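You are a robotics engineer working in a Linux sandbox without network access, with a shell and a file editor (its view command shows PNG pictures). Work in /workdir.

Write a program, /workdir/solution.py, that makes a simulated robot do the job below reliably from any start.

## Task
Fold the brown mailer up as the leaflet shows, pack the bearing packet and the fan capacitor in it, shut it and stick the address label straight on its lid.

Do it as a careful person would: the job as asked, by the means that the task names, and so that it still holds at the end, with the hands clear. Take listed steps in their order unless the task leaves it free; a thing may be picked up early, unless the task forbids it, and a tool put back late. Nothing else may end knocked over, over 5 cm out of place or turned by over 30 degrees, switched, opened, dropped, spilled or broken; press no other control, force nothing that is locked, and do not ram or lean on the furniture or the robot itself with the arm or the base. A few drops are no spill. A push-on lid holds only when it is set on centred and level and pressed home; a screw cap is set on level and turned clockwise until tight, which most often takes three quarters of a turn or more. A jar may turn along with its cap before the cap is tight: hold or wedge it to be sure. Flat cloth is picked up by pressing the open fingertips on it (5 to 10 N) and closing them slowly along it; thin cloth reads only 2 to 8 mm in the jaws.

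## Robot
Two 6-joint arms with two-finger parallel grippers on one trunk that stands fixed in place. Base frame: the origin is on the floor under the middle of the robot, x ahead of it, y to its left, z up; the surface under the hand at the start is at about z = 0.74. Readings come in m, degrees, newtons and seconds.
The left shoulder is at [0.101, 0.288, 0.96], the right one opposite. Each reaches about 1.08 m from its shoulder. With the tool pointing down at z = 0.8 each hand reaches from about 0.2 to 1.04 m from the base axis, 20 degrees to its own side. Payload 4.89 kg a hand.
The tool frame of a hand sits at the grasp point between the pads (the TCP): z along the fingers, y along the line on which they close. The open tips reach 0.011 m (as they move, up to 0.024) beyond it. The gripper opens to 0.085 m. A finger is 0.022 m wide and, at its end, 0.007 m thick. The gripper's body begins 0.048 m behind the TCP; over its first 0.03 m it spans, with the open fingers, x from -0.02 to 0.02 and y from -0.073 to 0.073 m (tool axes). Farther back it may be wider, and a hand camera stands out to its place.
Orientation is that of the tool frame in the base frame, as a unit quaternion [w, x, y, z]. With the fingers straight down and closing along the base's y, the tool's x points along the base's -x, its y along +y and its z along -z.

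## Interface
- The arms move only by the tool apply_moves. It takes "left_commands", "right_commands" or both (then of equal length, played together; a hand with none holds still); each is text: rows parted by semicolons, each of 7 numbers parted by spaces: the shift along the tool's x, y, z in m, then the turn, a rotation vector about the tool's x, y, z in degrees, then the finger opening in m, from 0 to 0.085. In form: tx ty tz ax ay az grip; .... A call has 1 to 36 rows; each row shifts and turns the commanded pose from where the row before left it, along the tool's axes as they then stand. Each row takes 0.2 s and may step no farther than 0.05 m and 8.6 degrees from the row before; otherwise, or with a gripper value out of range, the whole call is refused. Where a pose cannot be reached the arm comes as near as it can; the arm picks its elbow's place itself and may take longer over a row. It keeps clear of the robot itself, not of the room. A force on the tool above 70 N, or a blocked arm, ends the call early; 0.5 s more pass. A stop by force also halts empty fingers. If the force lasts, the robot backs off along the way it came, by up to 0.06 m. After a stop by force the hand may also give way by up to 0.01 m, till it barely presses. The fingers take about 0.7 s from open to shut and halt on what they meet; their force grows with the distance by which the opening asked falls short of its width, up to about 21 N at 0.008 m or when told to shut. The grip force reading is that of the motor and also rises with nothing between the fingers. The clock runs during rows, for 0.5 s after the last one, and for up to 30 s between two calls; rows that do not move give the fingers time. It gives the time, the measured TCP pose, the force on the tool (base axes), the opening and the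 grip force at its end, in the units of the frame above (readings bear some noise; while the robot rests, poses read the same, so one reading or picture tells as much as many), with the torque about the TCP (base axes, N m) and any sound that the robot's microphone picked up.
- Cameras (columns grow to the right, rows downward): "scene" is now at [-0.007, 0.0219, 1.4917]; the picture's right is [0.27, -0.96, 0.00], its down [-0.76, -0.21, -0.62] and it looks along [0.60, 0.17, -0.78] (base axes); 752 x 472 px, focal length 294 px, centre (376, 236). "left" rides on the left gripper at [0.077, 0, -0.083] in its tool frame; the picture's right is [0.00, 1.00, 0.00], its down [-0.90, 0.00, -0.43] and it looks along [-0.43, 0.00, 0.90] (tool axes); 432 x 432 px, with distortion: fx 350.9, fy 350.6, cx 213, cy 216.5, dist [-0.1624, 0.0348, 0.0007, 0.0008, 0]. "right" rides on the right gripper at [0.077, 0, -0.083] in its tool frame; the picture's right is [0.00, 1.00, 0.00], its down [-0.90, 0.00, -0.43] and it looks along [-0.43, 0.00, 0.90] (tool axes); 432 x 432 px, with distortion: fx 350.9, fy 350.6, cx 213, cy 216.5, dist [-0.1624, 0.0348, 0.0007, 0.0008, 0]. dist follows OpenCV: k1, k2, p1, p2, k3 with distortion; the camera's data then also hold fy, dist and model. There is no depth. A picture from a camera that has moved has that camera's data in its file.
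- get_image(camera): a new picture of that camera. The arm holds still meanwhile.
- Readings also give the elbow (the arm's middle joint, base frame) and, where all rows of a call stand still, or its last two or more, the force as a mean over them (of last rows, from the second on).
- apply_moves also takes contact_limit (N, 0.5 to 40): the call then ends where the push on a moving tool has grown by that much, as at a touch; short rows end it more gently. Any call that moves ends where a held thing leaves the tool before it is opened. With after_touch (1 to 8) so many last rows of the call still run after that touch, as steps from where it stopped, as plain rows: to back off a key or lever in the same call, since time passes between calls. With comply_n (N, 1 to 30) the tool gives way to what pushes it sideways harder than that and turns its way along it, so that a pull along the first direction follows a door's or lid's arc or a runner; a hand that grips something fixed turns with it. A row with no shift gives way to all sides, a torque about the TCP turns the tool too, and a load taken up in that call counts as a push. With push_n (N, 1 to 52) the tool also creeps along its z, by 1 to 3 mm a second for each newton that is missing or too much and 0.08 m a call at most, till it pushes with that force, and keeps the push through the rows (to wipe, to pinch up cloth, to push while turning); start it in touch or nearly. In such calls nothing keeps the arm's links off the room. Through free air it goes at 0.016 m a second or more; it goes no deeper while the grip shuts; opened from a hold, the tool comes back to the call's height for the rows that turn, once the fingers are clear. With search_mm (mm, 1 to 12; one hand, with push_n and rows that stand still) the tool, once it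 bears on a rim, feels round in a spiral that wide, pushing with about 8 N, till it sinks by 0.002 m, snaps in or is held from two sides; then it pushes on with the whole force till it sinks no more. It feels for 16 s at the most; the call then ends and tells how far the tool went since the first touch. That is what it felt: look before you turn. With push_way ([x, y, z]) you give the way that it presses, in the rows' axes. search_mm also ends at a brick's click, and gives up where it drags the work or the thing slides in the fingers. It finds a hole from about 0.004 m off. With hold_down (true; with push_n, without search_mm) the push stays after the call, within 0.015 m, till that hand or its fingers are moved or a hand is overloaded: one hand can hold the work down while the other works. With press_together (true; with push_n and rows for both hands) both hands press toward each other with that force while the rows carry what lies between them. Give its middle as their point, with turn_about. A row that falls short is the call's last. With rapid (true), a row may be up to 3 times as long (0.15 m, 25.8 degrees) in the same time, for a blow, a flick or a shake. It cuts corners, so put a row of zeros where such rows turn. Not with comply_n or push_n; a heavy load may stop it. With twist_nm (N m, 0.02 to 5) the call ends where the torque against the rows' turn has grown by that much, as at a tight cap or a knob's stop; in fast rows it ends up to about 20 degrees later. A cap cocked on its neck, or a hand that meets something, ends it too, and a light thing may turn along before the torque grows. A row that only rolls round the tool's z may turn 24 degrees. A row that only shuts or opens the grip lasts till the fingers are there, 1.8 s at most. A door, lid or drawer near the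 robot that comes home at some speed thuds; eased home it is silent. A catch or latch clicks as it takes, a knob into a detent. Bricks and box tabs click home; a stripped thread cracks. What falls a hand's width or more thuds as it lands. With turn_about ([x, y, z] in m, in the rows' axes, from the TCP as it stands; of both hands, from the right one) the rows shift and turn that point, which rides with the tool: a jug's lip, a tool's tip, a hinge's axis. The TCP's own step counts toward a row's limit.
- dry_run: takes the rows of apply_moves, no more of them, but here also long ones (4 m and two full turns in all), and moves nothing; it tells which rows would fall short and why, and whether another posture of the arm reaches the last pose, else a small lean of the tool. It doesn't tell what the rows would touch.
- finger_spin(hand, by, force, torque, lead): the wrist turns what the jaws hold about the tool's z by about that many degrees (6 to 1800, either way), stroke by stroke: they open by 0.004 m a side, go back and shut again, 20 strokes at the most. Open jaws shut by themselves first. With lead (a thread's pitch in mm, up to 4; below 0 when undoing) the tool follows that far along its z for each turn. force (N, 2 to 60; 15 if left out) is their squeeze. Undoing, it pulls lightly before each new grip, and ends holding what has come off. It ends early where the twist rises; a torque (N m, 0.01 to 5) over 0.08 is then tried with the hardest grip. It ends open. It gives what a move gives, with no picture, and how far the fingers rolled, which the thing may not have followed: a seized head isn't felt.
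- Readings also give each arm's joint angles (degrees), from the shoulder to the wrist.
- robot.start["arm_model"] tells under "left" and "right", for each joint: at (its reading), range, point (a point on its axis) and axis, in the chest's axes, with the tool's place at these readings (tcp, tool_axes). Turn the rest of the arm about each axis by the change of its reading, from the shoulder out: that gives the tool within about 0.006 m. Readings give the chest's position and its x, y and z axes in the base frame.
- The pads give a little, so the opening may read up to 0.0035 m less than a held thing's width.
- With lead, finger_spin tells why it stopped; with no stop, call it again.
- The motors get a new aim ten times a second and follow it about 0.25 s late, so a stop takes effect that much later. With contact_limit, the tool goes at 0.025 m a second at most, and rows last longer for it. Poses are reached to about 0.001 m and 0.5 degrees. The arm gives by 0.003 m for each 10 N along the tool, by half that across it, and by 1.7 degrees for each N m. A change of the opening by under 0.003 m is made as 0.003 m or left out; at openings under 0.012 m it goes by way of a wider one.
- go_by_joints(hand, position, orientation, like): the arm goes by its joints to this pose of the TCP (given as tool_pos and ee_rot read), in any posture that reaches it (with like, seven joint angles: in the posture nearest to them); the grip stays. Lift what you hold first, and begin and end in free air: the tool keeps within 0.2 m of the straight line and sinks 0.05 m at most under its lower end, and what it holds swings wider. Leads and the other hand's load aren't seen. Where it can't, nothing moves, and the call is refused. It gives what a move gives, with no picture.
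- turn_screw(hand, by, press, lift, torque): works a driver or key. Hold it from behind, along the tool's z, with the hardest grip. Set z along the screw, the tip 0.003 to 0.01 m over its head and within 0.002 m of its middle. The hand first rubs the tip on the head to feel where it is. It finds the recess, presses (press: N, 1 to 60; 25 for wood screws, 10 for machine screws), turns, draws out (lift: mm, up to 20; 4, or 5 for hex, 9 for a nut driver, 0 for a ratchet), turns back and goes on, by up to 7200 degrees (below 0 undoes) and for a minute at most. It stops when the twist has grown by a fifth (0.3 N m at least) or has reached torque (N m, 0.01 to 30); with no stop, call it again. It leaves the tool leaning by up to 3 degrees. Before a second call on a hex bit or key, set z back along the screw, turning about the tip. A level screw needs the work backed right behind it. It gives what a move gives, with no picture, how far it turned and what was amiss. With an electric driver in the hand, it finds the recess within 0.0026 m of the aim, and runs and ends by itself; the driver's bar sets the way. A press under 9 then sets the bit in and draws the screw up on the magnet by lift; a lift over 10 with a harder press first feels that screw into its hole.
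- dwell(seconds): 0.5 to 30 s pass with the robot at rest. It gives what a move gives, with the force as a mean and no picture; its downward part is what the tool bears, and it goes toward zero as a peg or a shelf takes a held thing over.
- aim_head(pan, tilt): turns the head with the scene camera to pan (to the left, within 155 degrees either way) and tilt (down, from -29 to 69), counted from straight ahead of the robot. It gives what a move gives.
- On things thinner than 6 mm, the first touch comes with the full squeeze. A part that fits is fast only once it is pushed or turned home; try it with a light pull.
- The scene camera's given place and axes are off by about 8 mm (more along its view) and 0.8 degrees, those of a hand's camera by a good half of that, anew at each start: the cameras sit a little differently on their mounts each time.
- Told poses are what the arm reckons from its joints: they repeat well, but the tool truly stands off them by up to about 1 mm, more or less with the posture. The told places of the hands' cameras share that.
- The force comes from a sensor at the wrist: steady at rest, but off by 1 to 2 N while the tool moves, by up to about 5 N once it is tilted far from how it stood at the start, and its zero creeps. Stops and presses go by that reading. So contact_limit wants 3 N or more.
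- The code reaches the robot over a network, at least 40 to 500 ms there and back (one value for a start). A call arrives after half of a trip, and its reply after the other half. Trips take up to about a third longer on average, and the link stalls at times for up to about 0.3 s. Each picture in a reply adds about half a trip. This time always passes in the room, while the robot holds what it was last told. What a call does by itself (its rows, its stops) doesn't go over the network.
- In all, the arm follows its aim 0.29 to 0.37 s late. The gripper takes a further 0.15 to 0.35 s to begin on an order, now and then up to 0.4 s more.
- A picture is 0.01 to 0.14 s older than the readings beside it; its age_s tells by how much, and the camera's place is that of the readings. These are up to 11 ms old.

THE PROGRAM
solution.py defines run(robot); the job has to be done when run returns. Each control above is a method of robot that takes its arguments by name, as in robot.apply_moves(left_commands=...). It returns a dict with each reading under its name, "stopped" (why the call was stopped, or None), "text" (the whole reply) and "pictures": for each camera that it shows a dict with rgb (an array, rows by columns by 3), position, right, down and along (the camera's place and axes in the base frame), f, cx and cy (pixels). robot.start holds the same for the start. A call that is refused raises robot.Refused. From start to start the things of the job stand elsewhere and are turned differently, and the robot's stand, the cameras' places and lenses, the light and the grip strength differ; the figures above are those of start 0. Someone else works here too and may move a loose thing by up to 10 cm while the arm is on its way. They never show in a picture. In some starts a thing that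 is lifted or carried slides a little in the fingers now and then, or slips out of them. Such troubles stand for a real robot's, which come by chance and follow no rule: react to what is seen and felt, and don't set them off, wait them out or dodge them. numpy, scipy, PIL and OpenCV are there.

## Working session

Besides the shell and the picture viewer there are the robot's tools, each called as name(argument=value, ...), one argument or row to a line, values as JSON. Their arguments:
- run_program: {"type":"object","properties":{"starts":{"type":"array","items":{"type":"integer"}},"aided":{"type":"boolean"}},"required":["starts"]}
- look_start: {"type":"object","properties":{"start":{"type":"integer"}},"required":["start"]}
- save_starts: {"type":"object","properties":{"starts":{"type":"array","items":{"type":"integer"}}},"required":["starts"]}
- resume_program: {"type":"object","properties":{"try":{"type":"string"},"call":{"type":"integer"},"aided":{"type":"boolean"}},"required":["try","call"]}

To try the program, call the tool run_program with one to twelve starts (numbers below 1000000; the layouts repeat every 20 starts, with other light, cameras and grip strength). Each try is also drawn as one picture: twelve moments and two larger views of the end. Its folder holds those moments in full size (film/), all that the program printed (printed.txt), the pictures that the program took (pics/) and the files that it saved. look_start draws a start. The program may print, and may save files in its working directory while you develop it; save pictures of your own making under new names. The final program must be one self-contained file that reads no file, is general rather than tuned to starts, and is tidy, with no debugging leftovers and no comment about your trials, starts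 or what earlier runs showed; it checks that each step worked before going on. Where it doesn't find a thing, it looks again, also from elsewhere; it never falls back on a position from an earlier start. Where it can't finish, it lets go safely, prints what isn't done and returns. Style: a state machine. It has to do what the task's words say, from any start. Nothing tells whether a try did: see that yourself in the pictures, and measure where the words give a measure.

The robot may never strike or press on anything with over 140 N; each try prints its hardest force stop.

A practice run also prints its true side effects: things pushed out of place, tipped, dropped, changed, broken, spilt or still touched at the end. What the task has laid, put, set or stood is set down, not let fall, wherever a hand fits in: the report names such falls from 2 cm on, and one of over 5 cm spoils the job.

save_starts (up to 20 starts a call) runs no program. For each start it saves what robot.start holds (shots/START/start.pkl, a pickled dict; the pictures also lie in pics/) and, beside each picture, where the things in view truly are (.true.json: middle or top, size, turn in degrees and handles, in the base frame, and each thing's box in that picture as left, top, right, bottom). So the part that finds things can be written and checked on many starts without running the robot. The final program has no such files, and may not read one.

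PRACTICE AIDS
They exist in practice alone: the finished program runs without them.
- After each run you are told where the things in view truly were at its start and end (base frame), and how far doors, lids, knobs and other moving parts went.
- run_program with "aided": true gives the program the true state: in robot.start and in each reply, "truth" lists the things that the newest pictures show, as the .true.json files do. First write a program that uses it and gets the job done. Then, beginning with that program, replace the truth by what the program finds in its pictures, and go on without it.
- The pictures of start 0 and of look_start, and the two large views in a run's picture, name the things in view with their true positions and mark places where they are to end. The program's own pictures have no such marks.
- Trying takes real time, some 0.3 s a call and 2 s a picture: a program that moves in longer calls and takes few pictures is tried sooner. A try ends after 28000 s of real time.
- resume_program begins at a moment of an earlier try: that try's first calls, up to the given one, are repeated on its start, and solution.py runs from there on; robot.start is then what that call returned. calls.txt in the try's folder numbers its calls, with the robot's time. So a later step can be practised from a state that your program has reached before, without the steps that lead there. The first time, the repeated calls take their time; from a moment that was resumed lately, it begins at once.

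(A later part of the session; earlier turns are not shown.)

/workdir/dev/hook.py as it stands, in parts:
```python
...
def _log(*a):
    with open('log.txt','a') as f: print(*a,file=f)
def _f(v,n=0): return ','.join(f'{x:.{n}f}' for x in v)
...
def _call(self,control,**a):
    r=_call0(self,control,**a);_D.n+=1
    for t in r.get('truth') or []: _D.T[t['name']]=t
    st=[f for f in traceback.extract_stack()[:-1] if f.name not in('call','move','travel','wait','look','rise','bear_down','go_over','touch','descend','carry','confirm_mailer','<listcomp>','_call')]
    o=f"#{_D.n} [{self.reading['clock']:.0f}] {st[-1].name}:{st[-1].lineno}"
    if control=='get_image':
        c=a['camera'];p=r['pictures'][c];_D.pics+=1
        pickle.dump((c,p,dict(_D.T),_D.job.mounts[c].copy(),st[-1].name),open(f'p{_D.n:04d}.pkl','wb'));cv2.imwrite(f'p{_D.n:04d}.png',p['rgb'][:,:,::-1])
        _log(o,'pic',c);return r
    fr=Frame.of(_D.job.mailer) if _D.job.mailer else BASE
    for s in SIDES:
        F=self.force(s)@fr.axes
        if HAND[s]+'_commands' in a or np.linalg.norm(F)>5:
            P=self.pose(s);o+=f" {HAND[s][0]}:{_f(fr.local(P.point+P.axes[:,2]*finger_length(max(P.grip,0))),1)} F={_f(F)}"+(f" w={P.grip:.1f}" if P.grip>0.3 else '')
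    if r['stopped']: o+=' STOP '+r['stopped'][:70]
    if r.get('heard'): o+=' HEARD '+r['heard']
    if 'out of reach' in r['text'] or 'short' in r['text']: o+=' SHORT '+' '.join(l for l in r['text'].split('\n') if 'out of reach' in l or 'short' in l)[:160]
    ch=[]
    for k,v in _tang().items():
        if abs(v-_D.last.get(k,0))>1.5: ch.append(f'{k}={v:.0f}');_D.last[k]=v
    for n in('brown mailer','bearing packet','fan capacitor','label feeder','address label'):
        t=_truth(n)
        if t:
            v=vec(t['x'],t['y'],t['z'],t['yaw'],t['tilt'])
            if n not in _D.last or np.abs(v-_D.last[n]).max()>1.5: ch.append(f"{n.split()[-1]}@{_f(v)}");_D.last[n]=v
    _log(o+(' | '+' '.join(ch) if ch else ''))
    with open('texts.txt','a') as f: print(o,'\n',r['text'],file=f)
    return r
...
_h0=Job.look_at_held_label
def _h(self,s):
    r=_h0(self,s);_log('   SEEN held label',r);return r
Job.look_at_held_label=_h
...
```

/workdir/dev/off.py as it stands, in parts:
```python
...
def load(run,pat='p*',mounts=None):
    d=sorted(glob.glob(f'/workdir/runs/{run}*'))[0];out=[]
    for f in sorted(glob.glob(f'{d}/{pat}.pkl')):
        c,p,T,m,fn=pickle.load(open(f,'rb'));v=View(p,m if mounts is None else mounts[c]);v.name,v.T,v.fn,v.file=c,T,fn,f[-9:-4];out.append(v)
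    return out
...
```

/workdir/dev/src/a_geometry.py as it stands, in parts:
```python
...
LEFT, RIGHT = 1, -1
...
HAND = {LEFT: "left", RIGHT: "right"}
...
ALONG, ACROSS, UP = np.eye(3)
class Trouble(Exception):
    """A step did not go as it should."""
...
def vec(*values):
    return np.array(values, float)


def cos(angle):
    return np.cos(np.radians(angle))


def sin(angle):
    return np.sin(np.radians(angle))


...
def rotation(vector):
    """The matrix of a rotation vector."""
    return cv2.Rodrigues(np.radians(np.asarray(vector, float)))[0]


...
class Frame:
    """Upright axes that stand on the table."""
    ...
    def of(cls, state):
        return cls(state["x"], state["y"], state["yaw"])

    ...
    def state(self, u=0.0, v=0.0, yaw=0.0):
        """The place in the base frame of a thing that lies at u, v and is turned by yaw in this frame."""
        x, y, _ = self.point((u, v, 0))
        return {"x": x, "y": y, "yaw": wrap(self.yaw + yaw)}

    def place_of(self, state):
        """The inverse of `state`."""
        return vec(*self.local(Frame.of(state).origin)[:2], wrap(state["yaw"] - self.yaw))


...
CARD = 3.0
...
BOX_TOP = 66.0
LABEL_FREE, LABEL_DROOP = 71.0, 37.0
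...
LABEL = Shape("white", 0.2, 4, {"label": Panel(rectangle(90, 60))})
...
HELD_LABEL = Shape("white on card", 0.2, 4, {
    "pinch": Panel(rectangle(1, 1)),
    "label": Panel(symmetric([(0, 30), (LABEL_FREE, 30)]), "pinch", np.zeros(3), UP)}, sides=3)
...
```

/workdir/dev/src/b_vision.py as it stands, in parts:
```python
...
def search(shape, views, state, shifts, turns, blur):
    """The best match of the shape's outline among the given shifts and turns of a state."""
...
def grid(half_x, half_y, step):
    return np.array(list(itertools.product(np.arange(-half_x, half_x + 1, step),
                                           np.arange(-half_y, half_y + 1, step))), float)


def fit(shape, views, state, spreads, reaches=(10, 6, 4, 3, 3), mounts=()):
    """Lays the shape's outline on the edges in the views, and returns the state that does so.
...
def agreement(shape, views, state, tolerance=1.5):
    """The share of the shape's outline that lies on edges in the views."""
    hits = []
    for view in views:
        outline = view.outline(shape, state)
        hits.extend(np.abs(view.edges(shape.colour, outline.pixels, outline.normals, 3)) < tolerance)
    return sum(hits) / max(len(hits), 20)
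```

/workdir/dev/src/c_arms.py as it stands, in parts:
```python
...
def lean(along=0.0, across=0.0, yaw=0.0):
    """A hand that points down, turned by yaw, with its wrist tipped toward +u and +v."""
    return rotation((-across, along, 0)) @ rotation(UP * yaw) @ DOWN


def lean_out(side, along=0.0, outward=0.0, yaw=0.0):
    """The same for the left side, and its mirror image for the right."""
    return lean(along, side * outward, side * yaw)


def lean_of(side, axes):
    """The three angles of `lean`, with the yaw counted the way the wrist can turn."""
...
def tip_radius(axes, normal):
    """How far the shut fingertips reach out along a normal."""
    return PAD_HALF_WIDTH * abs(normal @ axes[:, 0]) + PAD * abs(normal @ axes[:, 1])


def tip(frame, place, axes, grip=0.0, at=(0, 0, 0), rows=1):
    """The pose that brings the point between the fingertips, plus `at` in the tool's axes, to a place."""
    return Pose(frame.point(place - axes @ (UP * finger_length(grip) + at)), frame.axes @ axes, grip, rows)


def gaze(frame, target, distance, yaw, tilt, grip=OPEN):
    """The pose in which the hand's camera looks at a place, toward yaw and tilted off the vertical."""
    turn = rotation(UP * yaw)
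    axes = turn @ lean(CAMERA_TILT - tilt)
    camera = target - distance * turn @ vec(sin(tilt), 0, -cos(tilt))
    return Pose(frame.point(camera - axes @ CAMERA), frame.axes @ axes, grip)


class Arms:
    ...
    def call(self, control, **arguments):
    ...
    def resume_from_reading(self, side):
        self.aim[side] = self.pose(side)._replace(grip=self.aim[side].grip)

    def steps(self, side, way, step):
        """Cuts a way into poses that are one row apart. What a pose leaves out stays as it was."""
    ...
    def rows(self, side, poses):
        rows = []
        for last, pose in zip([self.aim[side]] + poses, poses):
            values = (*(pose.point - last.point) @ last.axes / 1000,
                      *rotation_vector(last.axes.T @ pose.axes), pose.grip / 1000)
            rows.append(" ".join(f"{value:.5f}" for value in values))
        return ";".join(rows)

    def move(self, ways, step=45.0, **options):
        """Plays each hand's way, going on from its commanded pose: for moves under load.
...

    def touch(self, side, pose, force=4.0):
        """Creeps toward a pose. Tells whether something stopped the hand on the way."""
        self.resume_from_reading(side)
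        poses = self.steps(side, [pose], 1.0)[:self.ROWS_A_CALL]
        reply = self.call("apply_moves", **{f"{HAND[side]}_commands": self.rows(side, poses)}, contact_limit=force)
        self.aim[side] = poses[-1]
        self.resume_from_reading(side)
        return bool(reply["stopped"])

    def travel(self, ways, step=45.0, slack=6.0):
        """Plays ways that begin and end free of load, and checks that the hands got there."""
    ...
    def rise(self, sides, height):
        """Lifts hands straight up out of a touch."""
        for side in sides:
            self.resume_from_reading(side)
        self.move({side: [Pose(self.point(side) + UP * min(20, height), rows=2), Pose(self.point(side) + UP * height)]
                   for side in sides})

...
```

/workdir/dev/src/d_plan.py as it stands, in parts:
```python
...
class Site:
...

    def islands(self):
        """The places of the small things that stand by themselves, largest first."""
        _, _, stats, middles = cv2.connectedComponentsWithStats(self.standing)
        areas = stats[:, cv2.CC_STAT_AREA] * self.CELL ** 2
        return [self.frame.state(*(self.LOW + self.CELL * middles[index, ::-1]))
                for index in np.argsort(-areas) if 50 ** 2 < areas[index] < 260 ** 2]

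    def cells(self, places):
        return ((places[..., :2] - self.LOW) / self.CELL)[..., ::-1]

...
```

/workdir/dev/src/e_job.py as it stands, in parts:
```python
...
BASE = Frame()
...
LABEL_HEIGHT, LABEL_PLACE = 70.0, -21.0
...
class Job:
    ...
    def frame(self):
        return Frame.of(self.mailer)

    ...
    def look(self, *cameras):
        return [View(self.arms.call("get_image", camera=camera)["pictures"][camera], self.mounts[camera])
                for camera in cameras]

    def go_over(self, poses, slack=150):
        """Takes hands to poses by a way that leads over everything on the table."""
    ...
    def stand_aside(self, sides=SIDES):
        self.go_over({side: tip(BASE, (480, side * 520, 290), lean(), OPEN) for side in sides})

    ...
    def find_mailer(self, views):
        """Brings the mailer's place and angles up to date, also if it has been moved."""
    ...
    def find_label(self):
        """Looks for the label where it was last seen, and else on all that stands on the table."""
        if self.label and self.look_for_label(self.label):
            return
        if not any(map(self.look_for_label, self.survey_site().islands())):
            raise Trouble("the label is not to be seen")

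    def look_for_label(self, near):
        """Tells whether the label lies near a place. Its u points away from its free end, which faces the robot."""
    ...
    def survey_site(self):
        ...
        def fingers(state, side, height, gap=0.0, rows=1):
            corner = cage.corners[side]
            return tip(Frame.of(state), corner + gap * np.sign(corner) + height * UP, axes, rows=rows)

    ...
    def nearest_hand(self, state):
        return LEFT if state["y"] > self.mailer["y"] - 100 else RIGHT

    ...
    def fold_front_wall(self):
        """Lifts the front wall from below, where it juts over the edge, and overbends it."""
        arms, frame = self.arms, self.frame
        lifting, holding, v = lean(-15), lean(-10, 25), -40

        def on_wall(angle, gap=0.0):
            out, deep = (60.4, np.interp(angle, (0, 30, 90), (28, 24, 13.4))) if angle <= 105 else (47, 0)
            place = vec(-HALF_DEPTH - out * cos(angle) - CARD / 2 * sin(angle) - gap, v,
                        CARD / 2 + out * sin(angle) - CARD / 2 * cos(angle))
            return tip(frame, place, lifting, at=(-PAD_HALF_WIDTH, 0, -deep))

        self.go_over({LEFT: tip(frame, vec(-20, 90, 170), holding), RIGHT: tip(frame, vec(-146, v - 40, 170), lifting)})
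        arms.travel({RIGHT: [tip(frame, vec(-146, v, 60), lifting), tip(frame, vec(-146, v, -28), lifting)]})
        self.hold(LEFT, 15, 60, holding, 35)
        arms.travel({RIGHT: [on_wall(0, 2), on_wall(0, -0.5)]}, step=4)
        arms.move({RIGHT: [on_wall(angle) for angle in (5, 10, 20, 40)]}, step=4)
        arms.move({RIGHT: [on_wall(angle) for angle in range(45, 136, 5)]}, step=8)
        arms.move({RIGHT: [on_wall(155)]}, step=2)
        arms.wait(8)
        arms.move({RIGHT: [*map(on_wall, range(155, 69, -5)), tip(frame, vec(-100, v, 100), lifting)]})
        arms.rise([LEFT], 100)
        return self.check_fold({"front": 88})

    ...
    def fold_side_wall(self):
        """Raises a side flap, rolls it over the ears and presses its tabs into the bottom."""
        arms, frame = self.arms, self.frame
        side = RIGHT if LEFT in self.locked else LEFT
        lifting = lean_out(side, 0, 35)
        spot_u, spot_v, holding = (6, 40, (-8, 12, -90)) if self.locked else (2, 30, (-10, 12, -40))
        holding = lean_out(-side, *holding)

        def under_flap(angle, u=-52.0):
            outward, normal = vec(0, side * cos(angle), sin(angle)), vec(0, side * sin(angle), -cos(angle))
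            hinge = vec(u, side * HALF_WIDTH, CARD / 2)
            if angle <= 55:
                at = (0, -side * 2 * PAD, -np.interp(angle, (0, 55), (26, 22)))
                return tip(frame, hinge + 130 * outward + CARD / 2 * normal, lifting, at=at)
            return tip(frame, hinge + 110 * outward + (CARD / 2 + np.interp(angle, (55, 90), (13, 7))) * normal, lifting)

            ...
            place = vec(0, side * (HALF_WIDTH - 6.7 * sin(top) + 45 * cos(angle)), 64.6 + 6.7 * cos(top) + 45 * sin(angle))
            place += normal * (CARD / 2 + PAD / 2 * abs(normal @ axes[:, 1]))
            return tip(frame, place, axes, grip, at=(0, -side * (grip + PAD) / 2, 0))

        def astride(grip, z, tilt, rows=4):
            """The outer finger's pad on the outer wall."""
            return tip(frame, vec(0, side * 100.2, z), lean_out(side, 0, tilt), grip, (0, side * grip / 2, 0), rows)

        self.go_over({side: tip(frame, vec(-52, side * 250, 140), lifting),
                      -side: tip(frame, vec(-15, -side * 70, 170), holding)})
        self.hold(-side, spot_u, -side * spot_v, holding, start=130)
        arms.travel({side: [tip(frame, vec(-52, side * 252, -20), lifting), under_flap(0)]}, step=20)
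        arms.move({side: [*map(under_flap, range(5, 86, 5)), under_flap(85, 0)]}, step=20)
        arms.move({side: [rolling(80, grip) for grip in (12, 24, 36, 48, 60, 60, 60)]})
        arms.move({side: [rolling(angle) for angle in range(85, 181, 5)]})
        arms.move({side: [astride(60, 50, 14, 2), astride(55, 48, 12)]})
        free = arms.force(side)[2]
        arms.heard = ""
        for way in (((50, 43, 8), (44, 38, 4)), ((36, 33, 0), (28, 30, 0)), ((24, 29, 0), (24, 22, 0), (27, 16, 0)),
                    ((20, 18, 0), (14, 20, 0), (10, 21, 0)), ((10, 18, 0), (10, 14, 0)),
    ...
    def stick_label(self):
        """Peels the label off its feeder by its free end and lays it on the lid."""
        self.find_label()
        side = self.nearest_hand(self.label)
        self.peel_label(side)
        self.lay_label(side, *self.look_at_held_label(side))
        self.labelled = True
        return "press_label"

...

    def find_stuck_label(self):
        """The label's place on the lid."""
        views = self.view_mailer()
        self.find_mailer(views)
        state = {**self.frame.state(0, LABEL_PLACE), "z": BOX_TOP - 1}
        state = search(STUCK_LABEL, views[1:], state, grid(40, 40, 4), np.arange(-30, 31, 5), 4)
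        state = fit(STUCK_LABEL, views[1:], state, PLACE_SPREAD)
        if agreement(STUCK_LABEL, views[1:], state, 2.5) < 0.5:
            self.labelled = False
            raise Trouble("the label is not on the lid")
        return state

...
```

View /workdir/dev/v.png

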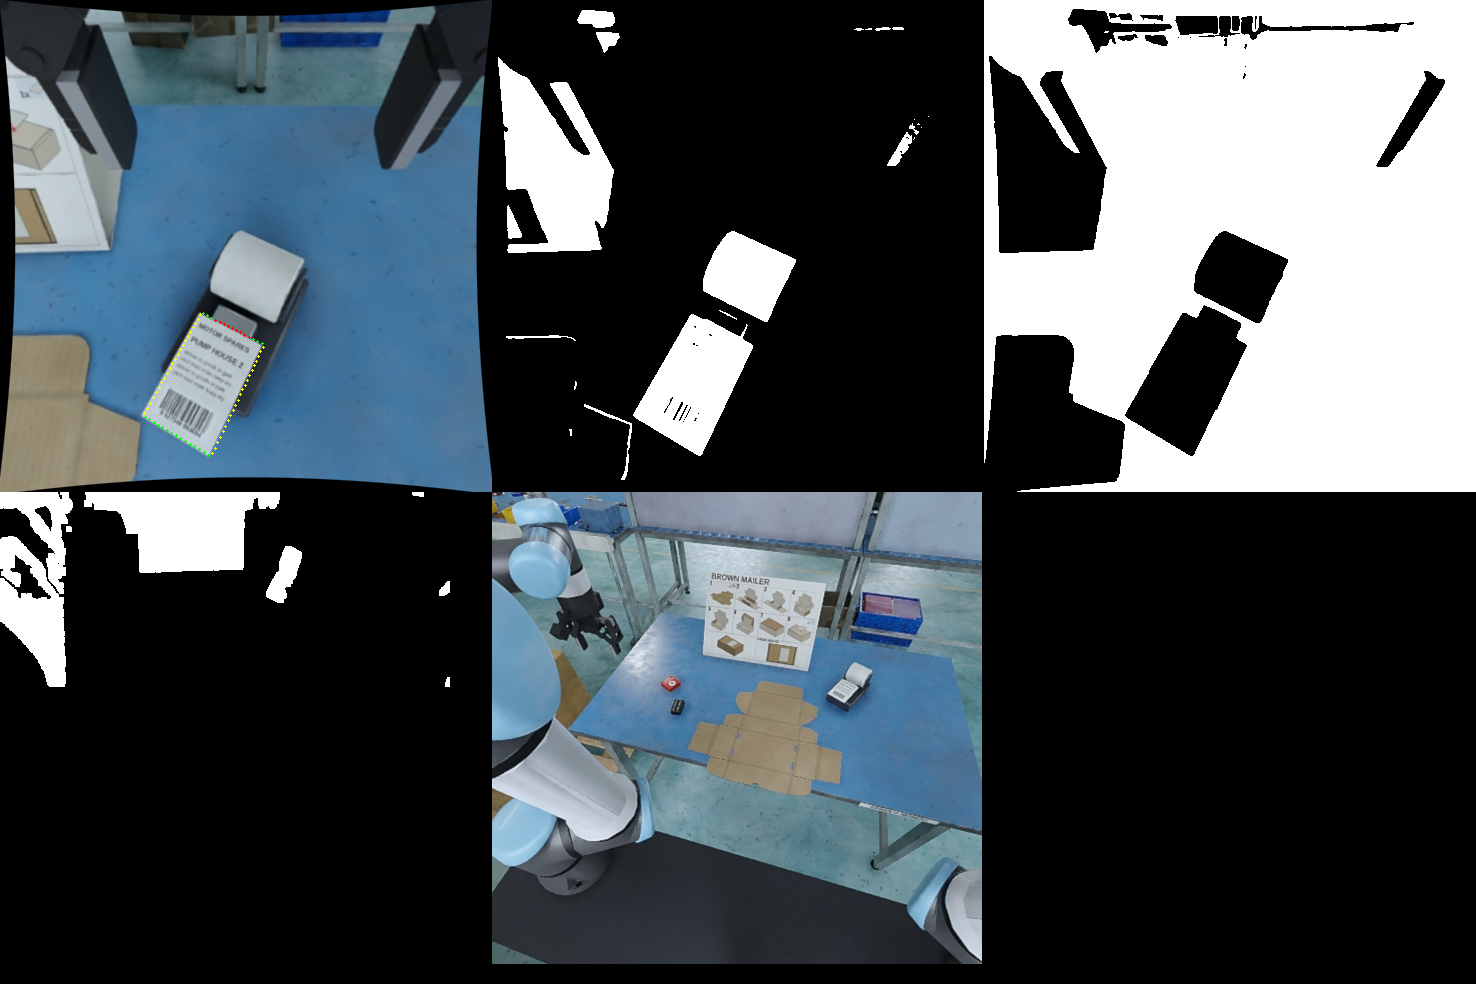

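```bash
cd /workdir; python3 - <<'E'
p='dev/src/d_plan.py';s=open(p).read()
a=s.index('    def islands(self)');b=s.index('    def cells(self')
s=s[:a]+'''    def islands(self):
        """The front ends of the small things that stand by themselves."""
        count, numbers = cv2.connectedComponents(self.standing)
        islands = [self.LOW + self.CELL * np.argwhere(numbers == number) for number in range(1, count)]
        return [self.frame.state(*island[island[:, 0] < island[:, 0].min() + 60].mean(axis=0))
                for island in islands if 50 ** 2 < len(island) * self.CELL ** 2 < 260 ** 2]

'''+s[b:]
open(p,'w').write(s)
p='dev/src/e_job.py';s=open(p).read()
s=s.replace('''        if not any(map(self.look_for_label, self.survey_site().islands())):
''','''        islands = sorted(self.survey_site().islands(), key=lambda state: np.hypot(state["x"], state["y"]))
        if not any(self.look_for_label(state) for state in islands if np.hypot(state["x"], state["y"]) < 1100):
''')
open(p,'w').write(s)
import json
for k in range(20):
    T={}
    import glob
    for f in glob.glob(f'shots/{k}/**/*.true.json',recursive=True):
        d=json.load(open(f))
        for t in (d if isinstance(d,list) else d.get('things',d.get('truth'))): T[t['name']]=t
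    t=T.get('address label');print(k,t and (round(t['centre'][0]*1000),round(t['centre'][1]*1000),round(t['yaw']+90)),end='; ')
E
cat > dev/x.py <<'E'
CALL=110
def dry(j,side,way):
    a=j.arms;a.resume_from_reading(side)
    ps=a.steps(side,way,400)
    r=a.robot.dry_run(**{HAND[side]+'_commands':a.rows(side,ps)})
    return r
def experiment(j):
    fr=j.frame
    r=dry(j,RIGHT,[tip(fr,vec(-146,-40,100),lean(-15)),tip(fr,vec(-146,-40,-28),lean(-15))]);_log({k:v for k,v in r.items() if k not in('pictures','truth')})
    r=dry(j,RIGHT,[tip(fr,vec(-100,-40,100),lean(-15)),tip(fr,vec(-100,-40,-28),lean(-15))]);_log({k:v for k,v in r.items() if k not in('pictures','truth')})
    def ok(side,p):
        t=dry(j,side,[p._replace(point=p.point+vec(100,0,100)),p])['text'];return 'short' not in t.replace('none','')
    def minx(side,y,z,axes):
        lo,hi=150,480
        for _ in range(7):
            m=(lo+hi)/2
            if ok(side,tip(BASE,vec(m,y,z),axes)): hi=m
            else: lo=m
        return round(hi)
    for z in(-28,-10):
      for ln in(-15,-10,-5):
        _log('z',z,'lean',ln,[(y,minx(RIGHT,y,z,lean(ln))) for y in(-80,-30,20,70,120)])
    for ac in (-20,20): _log('across',ac,[(y,minx(RIGHT,y,-28,lean(-15,ac))) for y in(-80,-30,20,70,120)])
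    _log('yaw180',[(y,minx(RIGHT,y,-28,lean(-15,0,179))) for y in(-80,-30,20,70,120)])
    for out in(35,25): _log('side',out,[(y,minx(RIGHT,y,-20,lean(0,-out))) for y in(-300,-250,-200,-150)],[(y,minx(LEFT,y,-20,lean(0,out))) for y in(300,250,200,150)])
E
dev/mk runs/047_start2/state_0110_fold_front_wall.pk dev/x.py
```

```text
0 (745, -123, -27); 1 (585, -279, -34); 2 (721, -198, -36); 3 (562, -246, 21); 4 (806, -261, -37); 5 (792, -137, -7); 6 (510, -286, 8); 7 (926, -406, 29); 8 (825, -233, 3); 9 (711, -475, 10); 10 (882, -254, 26); 11 (807, -191, 22); 12 (601, -286, 8); 13 (737, -273, 30); 14 (809, -424, 7); 15 (748, -281, 9); 16 (766, -416, 23); 17 (720, -216, -31); 18 (789, -250, -10); 19 (598, -190, -23); 
```

resume_program(
  try="047_start2",
  call=110,
)

```text
start 2: the program ran to its end; ended at 315 s after 429 calls; force stops 0; side effects: none; picture: runs/048_start2/film.png
truly, at the start (base frame, m): brown mailer middle [0.589, 0.108, 0.741], turned 167.0 degrees; bearing packet middle [0.444, 0.358, 0.749], turned 59.0 degrees; brown mailer inside top [0.588, 0.104, 0.743], turned 167.0 degrees; fan capacitor middle [0.431, 0.257, 0.749], turned -53.0 degrees; address label middle [0.721, -0.198, 0.81], turned -126.0 degrees; brown mailer tuck flap middle [0.529, -0.158, 0.741], turned to -0.0 degrees (shut 90.0, open 0.0); brown mailer left lid wing middle [0.656, -0.098, 0.741], turned to 0.0 degrees (shut 90.0, open 0.0); brown mailer lid middle [0.548, -0.072, 0.741], turned to -0.0 degrees (shut 90.0, open 0.0); label feeder middle [0.765, -0.23, 0.792], turned -126.0 degrees; brown mailer left back ear middle [0.688, -0.009, 0.741], turned to 0.0 degrees (shut 90.0, open 0.0); brown mailer back wall middle [0.568,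 0.017, 0.741], turned to -0.0 degrees (shut 90.0, open 0.0); brown mailer right lid wing middle [0.44, -0.049, 0.741], turned to 0.0 degrees (shut 90.0, open 0.0); brown mailer right front ear middle [0.49, 0.224, 0.741], turned to -0.0 degrees (shut 90.0, open 0.0); brown mailer front wall middle [0.609, 0.198, 0.741], turned to 0.0 degrees (shut 90.0, open 0.0); brown mailer right back ear middle [0.449, 0.045, 0.741], turned to 0.0 degrees (shut 90.0, open 0.0); brown mailer left outer wall middle [0.716, 0.079, 0.741], turned to 0.0 degrees (shut 90.0, open 0.0)
truly, at the end (base frame, m): brown mailer middle [0.373, 0.008, 0.742], turned -90.0 degrees; bearing packet middle [0.444, 0.358, 0.749], turned 59.0 degrees; brown mailer inside top [0.377, 0.008, 0.743], turned -90.0 degrees; fan capacitor middle [0.585, 0.401, 0.749], turned -90.0 degrees; address label middle [0.721, -0.198, 0.81], turned -126.0 degrees; brown mailer tuck flap middle [0.437, 0.008, 0.952], turned to 0.0 degrees (shut 90.0, open 0.0); brown mailer right lid wing middle [0.436, -0.103, 0.865], turned to 0.1 degrees (shut 90.0, open 0.0); brown mailer left lid wing middle [0.435, 0.118, 0.865], turned to 7.7 degrees (shut 90.0, open 0.0); brown mailer lid middle [0.437, 0.008, 0.864], turned to 1.5 degrees (shut 90.0, open 0.0); brown mailer right back ear middle [0.441, -0.114, 0.771], turned to -14.6 degrees (shut 90.0, open 0.0); brown mailer left back ear middle [0.443, 0.129, 0.771], turned to -14.6 degrees (shut 90.0, open 0.0); brown mailer right wall top middle [0.372, -0.157, 0.742], turned to 1.3 degrees (shut 90.0, open 0.0); brown mailer left wall top middle [0.374, 0.173, 0.742], turned to 0.1 degrees (shut 90.0, open 0.0); brown mailer right inner wall middle [0.371, -0.191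, 0.742], turned to 0.0 degrees (shut 90.0, open 0.0); brown mailer left inner wall middle [0.374, 0.207, 0.742], turned to 0.0 degrees (shut 90.0, open 0.0); brown mailer right outer wall middle [0.372, -0.122, 0.742], turned to -0.0 degrees (shut 90.0, open 0.0)
truly, parts that move: brown mailer tuck flap turns from 90 (shut) to 0 (open) degrees: -0 at the start, -0 to -0 on the way, 0 at the end; brown mailer left lid wing turns from 90 (shut) to 0 (open) degrees: 0 at the start, 0 to 18.4 on the way, 7.7 at the end; brown mailer lid turns from 90 (shut) to 0 (open) degrees: -0 at the start, -0 to 6.5 on the way, 1.5 at the end; brown mailer left back ear turns from 90 (shut) to 0 (open) degrees: 0 at the start, -31.6 to 0.2 on the way, -14.6 at the end; brown mailer back wall turns from 90 (shut) to 0 (open) degrees: -0 at the start, -0.5 to 149 on the way, 88.1 at the end; brown mailer right lid wing turns from 90 (shut) to 0 (open) degrees: 0 at the start, 0 to 0.1 on the way, 0.1 at the end; brown mailer right front ear turns from 90 (shut) to 0 (open) degrees: -0 at the start, -0 to 0.2 on the way, 0.1 at the end; brown mailer front wall turns from 90 (shut) to 0 (open) degrees: 0 at the start, -0.7 to 0.1 on the way, -0.7 at the end
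```

```bash
cd /workdir; dev/l . | cut -c1-700
```

```text
== 048_start2
{'stopped': None, 'text': "right hand would fall short: row 15 (row 15: the arm would meet the robot's body; short by 0.009 m and 0.0 degrees; no clear posture reaches the last pose from here; it does with the tool turned by [-10.0, 11.0, -3.0] degrees about the base axes)", 'right hand would fall short': "row 15 (row 15: the arm would meet the robot's body; short by 0.009 m and 0.0 degrees; no clear posture reaches the last pose from here; it does with the tool turned by [-10.0, 11.0, -3.0] degrees about the base axes)"}
{'stopped': None, 'text': "right hand would fall short: row 15 (row 15: the arm would meet the robot's body; short by 0.008 m and 0.0 degrees; no clear posture reaches the last pose from here; it does with the tool turned by [-10.0, 11.0, -3.0] degrees about the base axes)", 'right hand would fall short': "row 15 (row 15: the arm would meet the robot's body; short by 0.008 m and 0.0 degrees; no clear posture reaches the last pose from here; it does with the tool turned by [-10.0, 11.0, -3.0] degrees about the base axes)"}
z -28 lean -15 [(-80, 276), (-30, 276), (20, 276), (70, 276), (120, 276)]
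z -28 lean -10 [(-80, 196), (-30, 196), (20, 196), (70, 199), (120, 199)]
z -28 lean -5 [(-80, 189), (-30, 189), (20, 189), (70, 189), (120, 191)]
z -10 lean -15 [(-80, 199), (-30, 199), (20, 199), (70, 199), (120, 199)]
z -10 lean -10 [(-80, 191), (-30, 191), (20, 191), (70, 191), (120, 194)]
z -10 lean -5 [(-80, 184), (-30, 184), (20, 186), (70, 186), (120, 186)]
across -20 [(-80, 284), (-30, 284), (20, 284), (70, 287), (120, 287)]
across 20 [(-80, 287), (-30, 287), (20, 287), (70, 480), (120, 480)]
yaw180 [(-80, 207), (-30, 207), (20, 207), (70, 207), (120, 207)]
side 35 [(-300, 333), (-250, 336), (-200, 330), (-150, 318)] [(300, 336), (250, 338), (200, 333), (150, 320)]
side 25 [(-300, 336), (-250, 333), (-200, 320), (-150, 297)] [(300, 338), (250, 333), (200, 320), (150, 297)]
```

```bash
cd /workdir; cat > dev/x.py <<'E'
CALL=110
LAB=[(745, -123, -27),(585, -279, -34),(721, -198, -36),(562, -246, 21),(806, -261, -37),(792, -137, -7),(510, -286, 8),(926, -406, 29),(825, -233, 3),(711, -475, 10),(882, -254, 26),(807, -191, 22),(601, -286, 8),(737, -273, 30),(809, -424, 7),(748, -281, 9),(766, -416, 23),(720, -216, -31),(789, -250, -10),(598, -190, -23)]
def dry(j,side,way):
    a=j.arms;a.resume_from_reading(side)
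    return a.robot.dry_run(**{HAND[side]+'_commands':a.rows(side,way)})
def experiment(j):
    j.stand_aside()
    def ok(side,way): return 'would fall short' not in dry(j,side,way)['text']
    _log(dry(j,RIGHT,[tip(BASE,vec(500,-200,100),lean())])['text'])
    def minx(side,y,z,axes):
        lo,hi=200,392
        for _ in range(6):
            m=(lo+hi)/2;p=tip(BASE,vec(m,y,z),axes)
            if ok(side,[p._replace(point=p.point+vec(100,0,150)),p._replace(point=p.point+vec(0,0,150)),p]): hi=m
            else: lo=m
        return round(hi)
    for sw in(8,14,20):
        ax=lean_out(RIGHT,0,35)@rotation(ACROSS*sw)
        _log('swing',sw,_f(lean_of(RIGHT,ax)),[(y,minx(RIGHT,y,-20,ax)) for y in(-330,-250,-180)])
    for k,(x,y,yaw) in enumerate(LAB):
        fr=Frame(x,y,yaw);res=[]
        for ln,off in((-60,0),(-52,0),(-45,0),(-38,0),(-30,0),(-60,-25),(-45,-25),(-45,25)):
            ax=rotation(UP*off)@lean_out(RIGHT,ln,0,-90)
            way=[tip(fr,rotation(UP*off)@vec(u+29,0,z)-29*ALONG,ax,34) for u,z in((-90,220),(-90,130),(-62,75),(-29,75),(-35,112),(-50,160))]
            t=dry(j,RIGHT,way)['text']
            res.append(f"{ln}/{off}:"+('ok' if 'would fall short' not in t else ','.join(re.findall(r'\(row (\d)',t))+('B' if 'body' in t else 'J' if 'joint' in t else '?')))
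            if res[0].endswith('ok'): break
        _log(k,(x,y,yaw),*res)
E
dev/mk runs/047_start2/state_0110_fold_front_wall.pk dev/x.py
```

```text
(no output)
```

resume_program(
  try="047_start2",
  call=110,
)

```text
start 2: the program ran to its end; ended at 251 s after 90 calls; force stops 0; side effects: none; picture: runs/049_start2/film.png
truly, at the start (base frame, m): brown mailer middle [0.589, 0.108, 0.741], turned 167.0 degrees; bearing packet middle [0.444, 0.358, 0.749], turned 59.0 degrees; brown mailer inside top [0.588, 0.104, 0.743], turned 167.0 degrees; fan capacitor middle [0.431, 0.257, 0.749], turned -53.0 degrees; address label middle [0.721, -0.198, 0.81], turned -126.0 degrees; brown mailer tuck flap middle [0.529, -0.158, 0.741], turned to -0.0 degrees (shut 90.0, open 0.0); brown mailer left lid wing middle [0.656, -0.098, 0.741], turned to 0.0 degrees (shut 90.0, open 0.0); brown mailer lid middle [0.548, -0.072, 0.741], turned to -0.0 degrees (shut 90.0, open 0.0); label feeder middle [0.765, -0.23, 0.792], turned -126.0 degrees; brown mailer left back ear middle [0.688, -0.009, 0.741], turned to 0.0 degrees (shut 90.0, open 0.0); brown mailer back wall middle [0.568, 0.017, 0.741], turned to -0.0 degrees (shut 90.0, open 0.0); brown mailer right lid wing middle [0.44, -0.049, 0.741], turned to 0.0 degrees (shut 90.0, open 0.0); brown mailer right front ear middle [0.49, 0.224, 0.741], turned to -0.0 degrees (shut 90.0, open 0.0); brown mailer front wall middle [0.609, 0.198, 0.741], turned to 0.0 degrees (shut 90.0, open 0.0); brown mailer right back ear middle [0.449, 0.045, 0.741], turned to 0.0 degrees (shut 90.0, open 0.0); brown mailer left outer wall middle [0.716, 0.079, 0.741], turned to 0.0 degrees (shut 90.0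, open 0.0)
truly, at the end (base frame, m): brown mailer middle [0.373, 0.008, 0.742], turned -90.0 degrees; bearing packet middle [0.444, 0.358, 0.749], turned 59.0 degrees; brown mailer inside top [0.377, 0.008, 0.743], turned -90.0 degrees; fan capacitor middle [0.585, 0.401, 0.749], turned -90.0 degrees; address label middle [0.721, -0.198, 0.81], turned -126.0 degrees; brown mailer left lid wing middle [0.435, 0.118, 0.865], turned to 7.7 degrees (shut 90.0, open 0.0); brown mailer left inner wall middle [0.374, 0.207, 0.742], turned to 0.0 degrees (shut 90.0, open 0.0)
truly, parts that move: brown mailer tuck flap turns from 90 (shut) to 0 (open) degrees: -0 at the start, -0 to -0 on the way, 0 at the end; brown mailer left lid wing turns from 90 (shut) to 0 (open) degrees: 0 at the start, 0 to 7.7 on the way, 7.7 at the end; brown mailer lid turns from 90 (shut) to 0 (open) degrees: -0 at the start, -0 to 1.5 on the way, 1.5 at the end; brown mailer left back ear turns from 90 (shut) to 0 (open) degrees: 0 at the start, -14.6 to 0 on the way, -14.6 at the end; brown mailer back wall turns from 90 (shut) to 0 (open) degrees: -0 at the start, -0 to -0 on the way, -0 at the end; brown mailer right lid wing turns from 90 (shut) to 0 (open) degrees: 0 at the start, 0 to 0.1 on the way, 0.1 at the end; brown mailer right front ear turns from 90 (shut) to 0 (open) degrees: -0 at the start, -0 to -0 on the way, -0 at the end; brown mailer front wall turns from 90 (shut) to 0 (open) degrees: 0 at the start, 0 to 0 on the way, 0 at the end
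```

```bash
cd /workdir; dev/l . | cut -c1-200
```

```text
== 049_start2
#111 [233] stand_aside:858 l:102.8,513.2,289.9 F=0,-0,-0 w=85.0 r:113.3,-526.1,290.3 F=-0,0,0 w=85.0 | wL=8 eLB=-15 B=88 eRB=-15 mailer@373,8,2,-90,0 packet@444,358,9,59,0 capacitor@585,401,9,-90,0 fe
every row is in reach
swing 8 9,-35,3 [(-330, 287), (-250, 299), (-180, 287)]
swing 14 15,-34,4 [(-330, 260), (-250, 269), (-180, 257)]
swing 20 21,-33,6 [(-330, 233), (-250, 245), (-180, 227)]
0 (745, -123, -27) -60/0:ok
1 (585, -279, -34) -60/0:ok
2 (721, -198, -36) -60/0:ok
3 (562, -246, 21) -60/0:1B -52/0:2B -45/0:2B -38/0:ok -30/0:ok -60/-25:ok -45/-25:ok -45/25:ok
4 (806, -261, -37) -60/0:ok
5 (792, -137, -7) -60/0:ok
6 (510, -286, 8) -60/0:1B -52/0:1B -45/0:1B -38/0:2B -30/0:ok -60/-25:ok -45/-25:ok -45/25:2B
7 (926, -406, 29) -60/0:ok
8 (825, -233, 3) -60/0:ok
9 (711, -475, 10) -60/0:ok
10 (882, -254, 26) -60/0:ok
11 (807, -191, 22) -60/0:ok
12 (601, -286, 8) -60/0:ok
13 (737, -273, 30) -60/0:ok
14 (809, -424, 7) -60/0:ok
15 (748, -281, 9) -60/0:ok
16 (766, -416, 23) -60/0:ok
17 (720, -216, -31) -60/0:ok
18 (789, -250, -10) -60/0:ok
19 (598, -190, -23) -60/0:ok
```

```bash
cd /workdir; python3 - <<'E'
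p='dev/src/c_arms.py';s=open(p).read()
s=s.replace('''    def touch(self, side''','''    def can_follow(self, side, way):
        """Tells whether a way is in the arm's reach, without moving."""
        self.resume_from_reading(side)
        return "would fall short" not in self.call("dry_run", **{f"{HAND[side]}_commands": self.rows(side, way)})["text"]

    def touch(self, side''')
open(p,'w').write(s)
p='dev/src/e_job.py';s=open(p).read()
s=s.replace('''lifting, holding, v = lean(-15), lean(-10, 25), -40''','''lifting, holding, v = lean(-13), lean(-10, 25), -40''')
s=s.replace('''(0, 30, 90), (28, 24, 13.4)))''','''(0, 30, 90), (21, 17, 13.4)))''')
s=s.replace('''tip(frame, vec(-146, v, -28), lifting)''','''tip(frame, vec(-140, v, -19), lifting)''')
s=s.replace('''        lifting = lean_out(side, 0, 35)
''','''        lifting = lean_out(side, 0, 35)
        reaching = lifting @ rotation(10 * ACROSS)
''')
s=s.replace('''                return tip(frame, hinge + 130 * outward + CARD / 2 * normal, lifting, at=at)''','''                return tip(frame, hinge + 130 * outward + CARD / 2 * normal, reaching if angle < 30 else lifting, at=at)''')
s=s.replace('''        self.go_over({side: tip(frame, vec(-52, side * 250, 140), lifting),''','''        self.go_over({side: tip(frame, vec(-52, side * 250, 140), reaching),''')
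s=s.replace('''[tip(frame, vec(-52, side * 252, -20), lifting), under_flap(0)]''','''[tip(frame, vec(-56, side * 252, -20), reaching), under_flap(0)]''')
s=s.replace('''        return LEFT if state["y"] > self.mailer["y"] - 100 else RIGHT''','''        return LEFT if state["y"] > 0 else RIGHT''')
a=s.index('        self.peel_label(side)');b=s.index('    def find_stuck_label')
s=s[:a]+'''        self.lay_label(side, *self.look_at_held_label(side, self.peel_label(side)))
        self.labelled = True
        return "press_label"

    @staticmethod
    def pinching(side, turn):
        """The axes of a hand with one finger above the label's end and one below, turned in the label's plane."""
        return rotation(vec(sin(30), 0, cos(30)) * turn) @ lean_out(side, -60, 0, -90)

    def peel_label(self, side):
        """Takes the label from straight ahead if the arm has room for that. Tells by how much the hand is turned."""
        arms, frame = self.arms, Frame.of(self.label)

        def at(u, z, grip, rows=1):
            return tip(frame, vec(u, 0, z), self.pinching(side, turn), grip, rows=rows)

        for turn in side * vec(0, 15, 28, -28):
            if arms.can_follow(side, [at(-100, 200, 34), at(-100, 120, 34), at(-70, 70, 34), at(-29, 75, 34)]):
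                break
        self.go_over({side: at(-90, 130, 34)}, slack=6)
        if agreement(LABEL, self.look(HAND[side]), self.label, 4) < 0.3:
            raise Trouble("the label has been moved")
        arms.travel({side: [at(-62, 75, 34, 3), at(-29, 75, 34, 8)]})
        arms.move({side: [at(-29, 75, grip, 2) for grip in (28, 22, 16, 10, 0, 0, 0)]})
        arms.move({side: [at(-29, 84, 0, 5), at(-35, 112, 0, 10), at(-60, 160, 0, 8)]})
        return turn

    def look_at_held_label(self, side, turn):
        """Holds the label over the lid. Tells the hand's turn that sets it straight, and its shift in the fingers."""
        for yaw, tilt in ((90, 12), (120, 30), (90, 45)):
            frame, pinch = self.frame, vec(-15, LABEL_PLACE, 130)
            self.go_over({side: tip(frame, pinch, self.pinching(side, turn)),
                          -side: gaze(frame, vec(15, LABEL_PLACE, 110), 280, side * yaw, tilt)})
            views = self.look(HAND[-side])
            hanging = {**frame.state(*pinch[:2]), "z": pinch[2], "pitch": LABEL_DROOP}
            state = search(HELD_LABEL, views, hanging, grid(20, 20, 4), (0,), 4)
            state = fit(HELD_LABEL, views, state, {"x": 10, "y": 10, "pitch": 5, "label": 10}, (20, 12, 8, 5, 4, 3))
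            if agreement(HELD_LABEL, views, state, 2.5) > 0.45:
                self.find_mailer(views + self.look("scene"))
                u, v, _ = frame.place_of(state) - pinch * (1, 1, 0)
                return turn - state["label"], rotation(-UP * state["label"]) @ vec(u / cos(LABEL_DROOP), v, 0)
        raise Trouble("the label is not in the fingers")

    def lay_label(self, side, turn, shift):
        """Sets the label's far end on the lid, pins it with the other hand and draws the fingers off it."""
        arms, frame = self.arms, self.frame
        pressing, free = lean_out(-side, 15, 15, -90), LABEL_FREE - 1 + shift[0]

        def at(z, grip=0.0, back=0.0, rows=3):
            z += 0.1 * abs(turn)
            u = 45 - np.sqrt(free ** 2 - min(z - BOX_TOP, 0.75 * free) ** 2) - back
            return tip(frame, vec(u, LABEL_PLACE - shift[1], z), self.pinching(side, turn), grip, rows=rows)

        def on_lid(z):
            return tip(frame, vec(25, LABEL_PLACE, z + tip_radius(pressing, UP)), pressing)

        arms.travel({side: [at(z) for z in (130, 120, 110, 100, 90, 80, 75)]})
        arms.travel({-side: [tip(frame, vec(50, LABEL_PLACE - side * 30, 170), pressing), on_lid(BOX_TOP + 8)]})
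        arms.touch(-side, on_lid(BOX_TOP - 8))
        arms.move({side: [at(78, 8, 0, 4), at(78, 8, 12, 4), at(78, 8, 30, 6), at(100, 8, 70, 6)]})
        arms.rise([-side], 30)
        self.stand_aside([side])

'''+s[b:]
open(p,'w').write(s)
p='dev/hook.py';s=open(p).read()
s=s.replace("""def _h(self,s):
    r=_h0(self,s)""","""def _h(self,s,t):
    r=_h0(self,s,t)""")
s=s.replace("""    if control=='get_image':""","""    if control=='dry_run': _log(o,'dry',r['text'][:80]);return r
    if control=='get_image':""")
open(p,'w').write(s)
E
dev/l 'SEEN|STATE|HEARD' 047_start2 | head -32 | cut -c1-130; dev/l 'SEEN ag|STATE|HEARD' 047_start3 | head -70 | cut -c1-150; dev/mk runs/047_start3/state_0380_stick_label.pk
```

```text
== 047_start2
STATE survey call 0
   SEEN agree=0.98 depth=235.5 y=107 yaw=-102.8 err 0.0,-0.7,0.2 
   SEEN find_label address label 721.2,-198.6,-36.4 err 0.2,-0.6,-0.4
STATE bring_to_edge call 17
   SEEN agree=0.98 depth=235.4 y=107 yaw=-102.8 err -0.0,-0.7,0.2 
   SEEN look_closely fan capacitor 427.8,253.9,126.2 err -3.2,-3.1,-0.8
   SEEN pick fan capacitor 427.5,251.2,126.8 
STATE bring_to_edge call 35
   SEEN agree=0.98 depth=235.5 y=107 yaw=-102.8 err 0.0,-0.8,0.2 
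   SEEN agree=0.77 depth=235.8 y=106 yaw=-102.9 err 0.3,-1.8,0.1 
STATE bring_to_edge call 51
   SEEN agree=0.96 depth=218.6 y=109 yaw=-84.8 err 0.2,-0.2,0.2 
   SEEN agree=0.50 depth=217.9 y=109 yaw=-84.5 err -0.5,0.3,0.5 
STATE bring_to_edge call 66
   SEEN agree=0.96 depth=101.0 y=10 yaw=-7.2 err -0.7,-0.5,-0.2 
   SEEN agree=0.74 depth=101.3 y=10 yaw=-7.2 err -0.4,-0.6,-0.2 
STATE inspect call 81
   SEEN agree=0.74 depth=22.9 y=9 yaw=-0.2 err -0.8,-0.5,-0.2 
STATE fold_back_wall call 85
   SEEN agree=0.57 depth=19.6 y=8 yaw=-0.5 err -0.1,-0.4,-0.5 eLB=0/-15 wL=0/8 eRB=0/-15
STATE fold_front_wall call 110
STATE inspect call 115
   SEEN agree=0.55 depth=19.5 y=8 yaw=-0.5 err -0.2,-0.5,-0.5 eLB=0/-15 wL=0/8 eRB=0/-15
STATE fold_front_wall call 119
STATE inspect call 124
   SEEN agree=0.55 depth=19.4 y=8 yaw=-0.6 err -0.3,-0.4,-0.6 eLB=0/-15 wL=0/8 eRB=0/-15
STATE fold_front_wall call 128
STATE inspect call 133
   SEEN agree=0.56 depth=19.5 y=8 yaw=-0.6 err -0.2,-0.4,-0.6 eLB=0/-15 wL=0/8 eRB=0/-15
STATE fold_front_wall call 137
STATE inspect call 142
== 047_start3
STATE survey call 0
   SEEN agree=0.91 depth=263.8 y=120 yaw=-80.6 err -0.5,-0.0,0.4 
STATE bring_to_edge call 17
   SEEN agree=0.91 depth=263.9 y=120 yaw=-80.6 err -0.5,-0.2,0.4 
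STATE bring_to_edge call 35
   SEEN agree=0.91 depth=263.7 y=120 yaw=-80.6 err -0.6,-0.0,0.4 
STATE bring_to_edge call 53
   SEEN agree=0.92 depth=263.7 y=120 yaw=-80.6 err -0.6,-0.0,0.4 
   SEEN agree=0.58 depth=263.8 y=121 yaw=-80.2 err -0.6,0.6,0.8 
STATE bring_to_edge call 69
   SEEN agree=0.90 depth=124.8 y=188 yaw=-3.2 err -0.4,-1.1,-0.2 
   SEEN agree=0.70 depth=124.8 y=188 yaw=-3.1 err -0.4,-0.6,-0.1 
STATE inspect call 85
   SEEN agree=0.76 depth=22.4 y=188 yaw=0.2 err -0.8,-0.4,0.2 
STATE fold_back_wall call 89
   SEEN agree=0.54 depth=19.2 y=185 yaw=0.0 err 0.0,-1.0,0.0 eLB=0/-17 wL=0/8 eRB=0/-17
STATE fold_front_wall call 114
   SEEN agree=0.55 depth=20.7 y=185 yaw=0.5 err -0.5,-0.7,0.5 F=64/88 eLF=0/-18 eLB=0/-17 wL=0/8 eRF=0/-18 eRB=0/-17
STATE fold_front_wall call 130
   SEEN agree=0.54 depth=21.7 y=186 yaw=0.5 err -0.5,-0.4,0.5 eLF=0/-21 eLB=0/-17 wL=0/8 eRF=0/-21 eRB=0/-17
STATE fold_ears call 146
   SEEN agree=0.58 depth=22.3 y=186 yaw=0.5 err 0.1,-1.1,0.5 B=89/84 lid=-3/1 tuck=-7/0 wL=0/8 eRF=0/-20 eRB=0/-17
STATE fold_ears call 167
   SEEN agree=0.68 depth=22.5 y=186 yaw=0.5 err -0.8,-0.7,0.5 lid=-2/1 wL=0/8
STATE fold_side_wall call 188
   SEEN agree=0.66 depth=23.5 y=187 yaw=0.4 err -0.7,-0.7,0.4 lid=-2/1 Lt=85/70 Li=95/109 eLF=84/90 eLB=84/90 wL=0/8 eRB=85/82
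STATE fold_side_wall call 212
#228 [550] fold_side_wall:1232 l:0.3,96.2,17.6 F=1,0,2 w=9.6 r:2.7,-29.0,4.5 F=-2,-4,28 STOP stopped in row 12 (left hand): the held thing left the to
   SEEN agree=0.66 depth=24.4 y=188 yaw=0.3 err 0.2,0.0,0.3 Lt=85/81 Li=95/98 eLF=85/90 eLB=83/90 wL=0/8 eRB=86/82
STATE fold_side_wall call 235
#254 [614] fold_side_wall:1232 l:7.4,40.6,4.4 F=-3,-0,29 r:0.2,-95.0,12.1 F=0,-0,2 w=9.6 HEARD click, click | Rt=82 Ri=98
   SEEN agree=0.68 depth=26.4 y=188 yaw=0.3 err 0.2,0.3,0.3 B=92/89 lid=-2/1 Lt=85/81 Li=95/98 eLF=84/90 eLB=82/90 wL=0/8 Rt=89/82 eRF=85/90 eRB=86/90
STATE move_box call 260
   SEEN agree=0.60 depth=27.0 y=186 yaw=-0.1 err 0.8,-1.5,-0.1 F=85/89 Lt=85/81 Li=95/98 eLF=84/90 eLB=84/90 wL=0/8 Ro=93/90 Rt=88/82
STATE inspect call 269
   SEEN agree=0.80 depth=83.5 y=189 yaw=0.2 err 0.3,-0.4,0.2 Lt=85/81 Li=95/98 eLF=82/90 eLB=84/90 wL=0/8 Rt=88/83
STATE pack call 273
   SEEN agree=0.86 depth=84.6 y=189 yaw=0.2 err 1.4,-0.3,0.2 B=94/89 lid=-4/1 Lt=84/81 Li=95/98 eLF=82/90 eLB=82/90 wL=0/8 Ro=85/90 Rt=88/83 eRF=86/90
STATE pack call 296
   SEEN agree=0.76 depth=84.1 y=189 yaw=0.0 err 0.9,-0.1,0.0 B=93/89 lid=-5/1 tuck=3/0 Lo=92/90 Lt=84/81 Li=95/98 eLF=82/90 eLB=81/90 wL=0/8 Ro=84/90 
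STATE pack call 322
STATE inspect call 325
   SEEN agree=0.80 depth=83.4 y=189 yaw=0.1 err 0.2,0.2,0.1 B=92/89 lid=-4/1 Lt=84/81 Li=95/98 eLF=82/90 eLB=81/90 wL=0/8 Ro=86/90 Rt=88/83 eRF=85/90 
STATE move_box call 329
   SEEN agree=0.65 depth=84.0 y=189 yaw=0.0 err 0.8,-0.1,0.0 lid=-2/1 Lt=84/81 Li=95/98 eLF=86/90 eLB=86/90 wL=0/8 Ro=84/90 Rt=88/83 eRF=85/90 eRB=85/
STATE inspect call 338
   SEEN agree=0.85 depth=94.4 y=86 yaw=0.2 err -0.0,-0.3,0.2 Lt=84/81 Li=95/98 eLF=84/90 eLB=83/90 wL=0/8 Rt=87/83 eRF=86/90 eRB=86/90
STATE fold_wings call 342
   SEEN agree=0.76 depth=96.3 y=84 yaw=0.6 err -0.1,-1.5,-0.4 B=93/89 lid=36/40 Li=95/98 eLF=81/90 eLB=84/90 wL=85/87 Rt=87/83 Ri=99/96 eRF=87/90 eRB=
STATE shut_lid call 354
   SEEN agree=0.85 depth=97.9 y=84 yaw=0.2 err -1.5,-1.5,0.2 Li=95/98 eLF=81/90 eLB=84/90 wL=85/89 Rt=87/83 Ri=99/96 eRF=87/90 eRB=87/90
STATE stick_label call 380
STATE inspect call 386
   SEEN agree=0.86 depth=97.6 y=84 yaw=0.5 err -1.8,-1.5,0.5 Li=95/98 eLF=81/90 eLB=84/90 wL=85/89 Rt=87/83 Ri=99/96 eRF=87/90 eRB=87/90
STATE stick_label call 390
STATE inspect call 396
   SEEN agree=0.86 depth=97.5 y=84 yaw=0.5 err -1.9,-1.6,0.5 Li=95/98 eLF=81/90 eLB=84/90 wL=85/89 Rt=87/83 Ri=99/96 eRF=87/90 eRB=87/90
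STATE stick_label call 400
STATE inspect call 406
   SEEN agree=0.85 depth=97.5 y=84 yaw=0.6 err -1.9,-1.7,0.6 Li=95/98 eLF=81/90 eLB=84/90 wL=85/89 Rt=87/83 Ri=99/96 eRF=87/90 eRB=87/90
STATE stick_label call 410
STATE inspect call 416
   SEEN agree=0.85 depth=98.1 y=84 yaw=0.2 err -1.3,-1.6,0.2 Li=95/98 eLF=81/90 eLB=84/90 wL=85/89 Rt=87/83 Ri=99/96 eRF=87/90 eRB=87/90
STATE stick_label call 420
STATE inspect call 426
   SEEN agree=0.85 depth=97.4 y=84 yaw=0.7 err -2.0,-1.6,0.7 Li=95/98 eLF=81/90 eLB=84/90 wL=85/89 Rt=87/83 Ri=99/96 eRF=87/90 eRB=87/90
```

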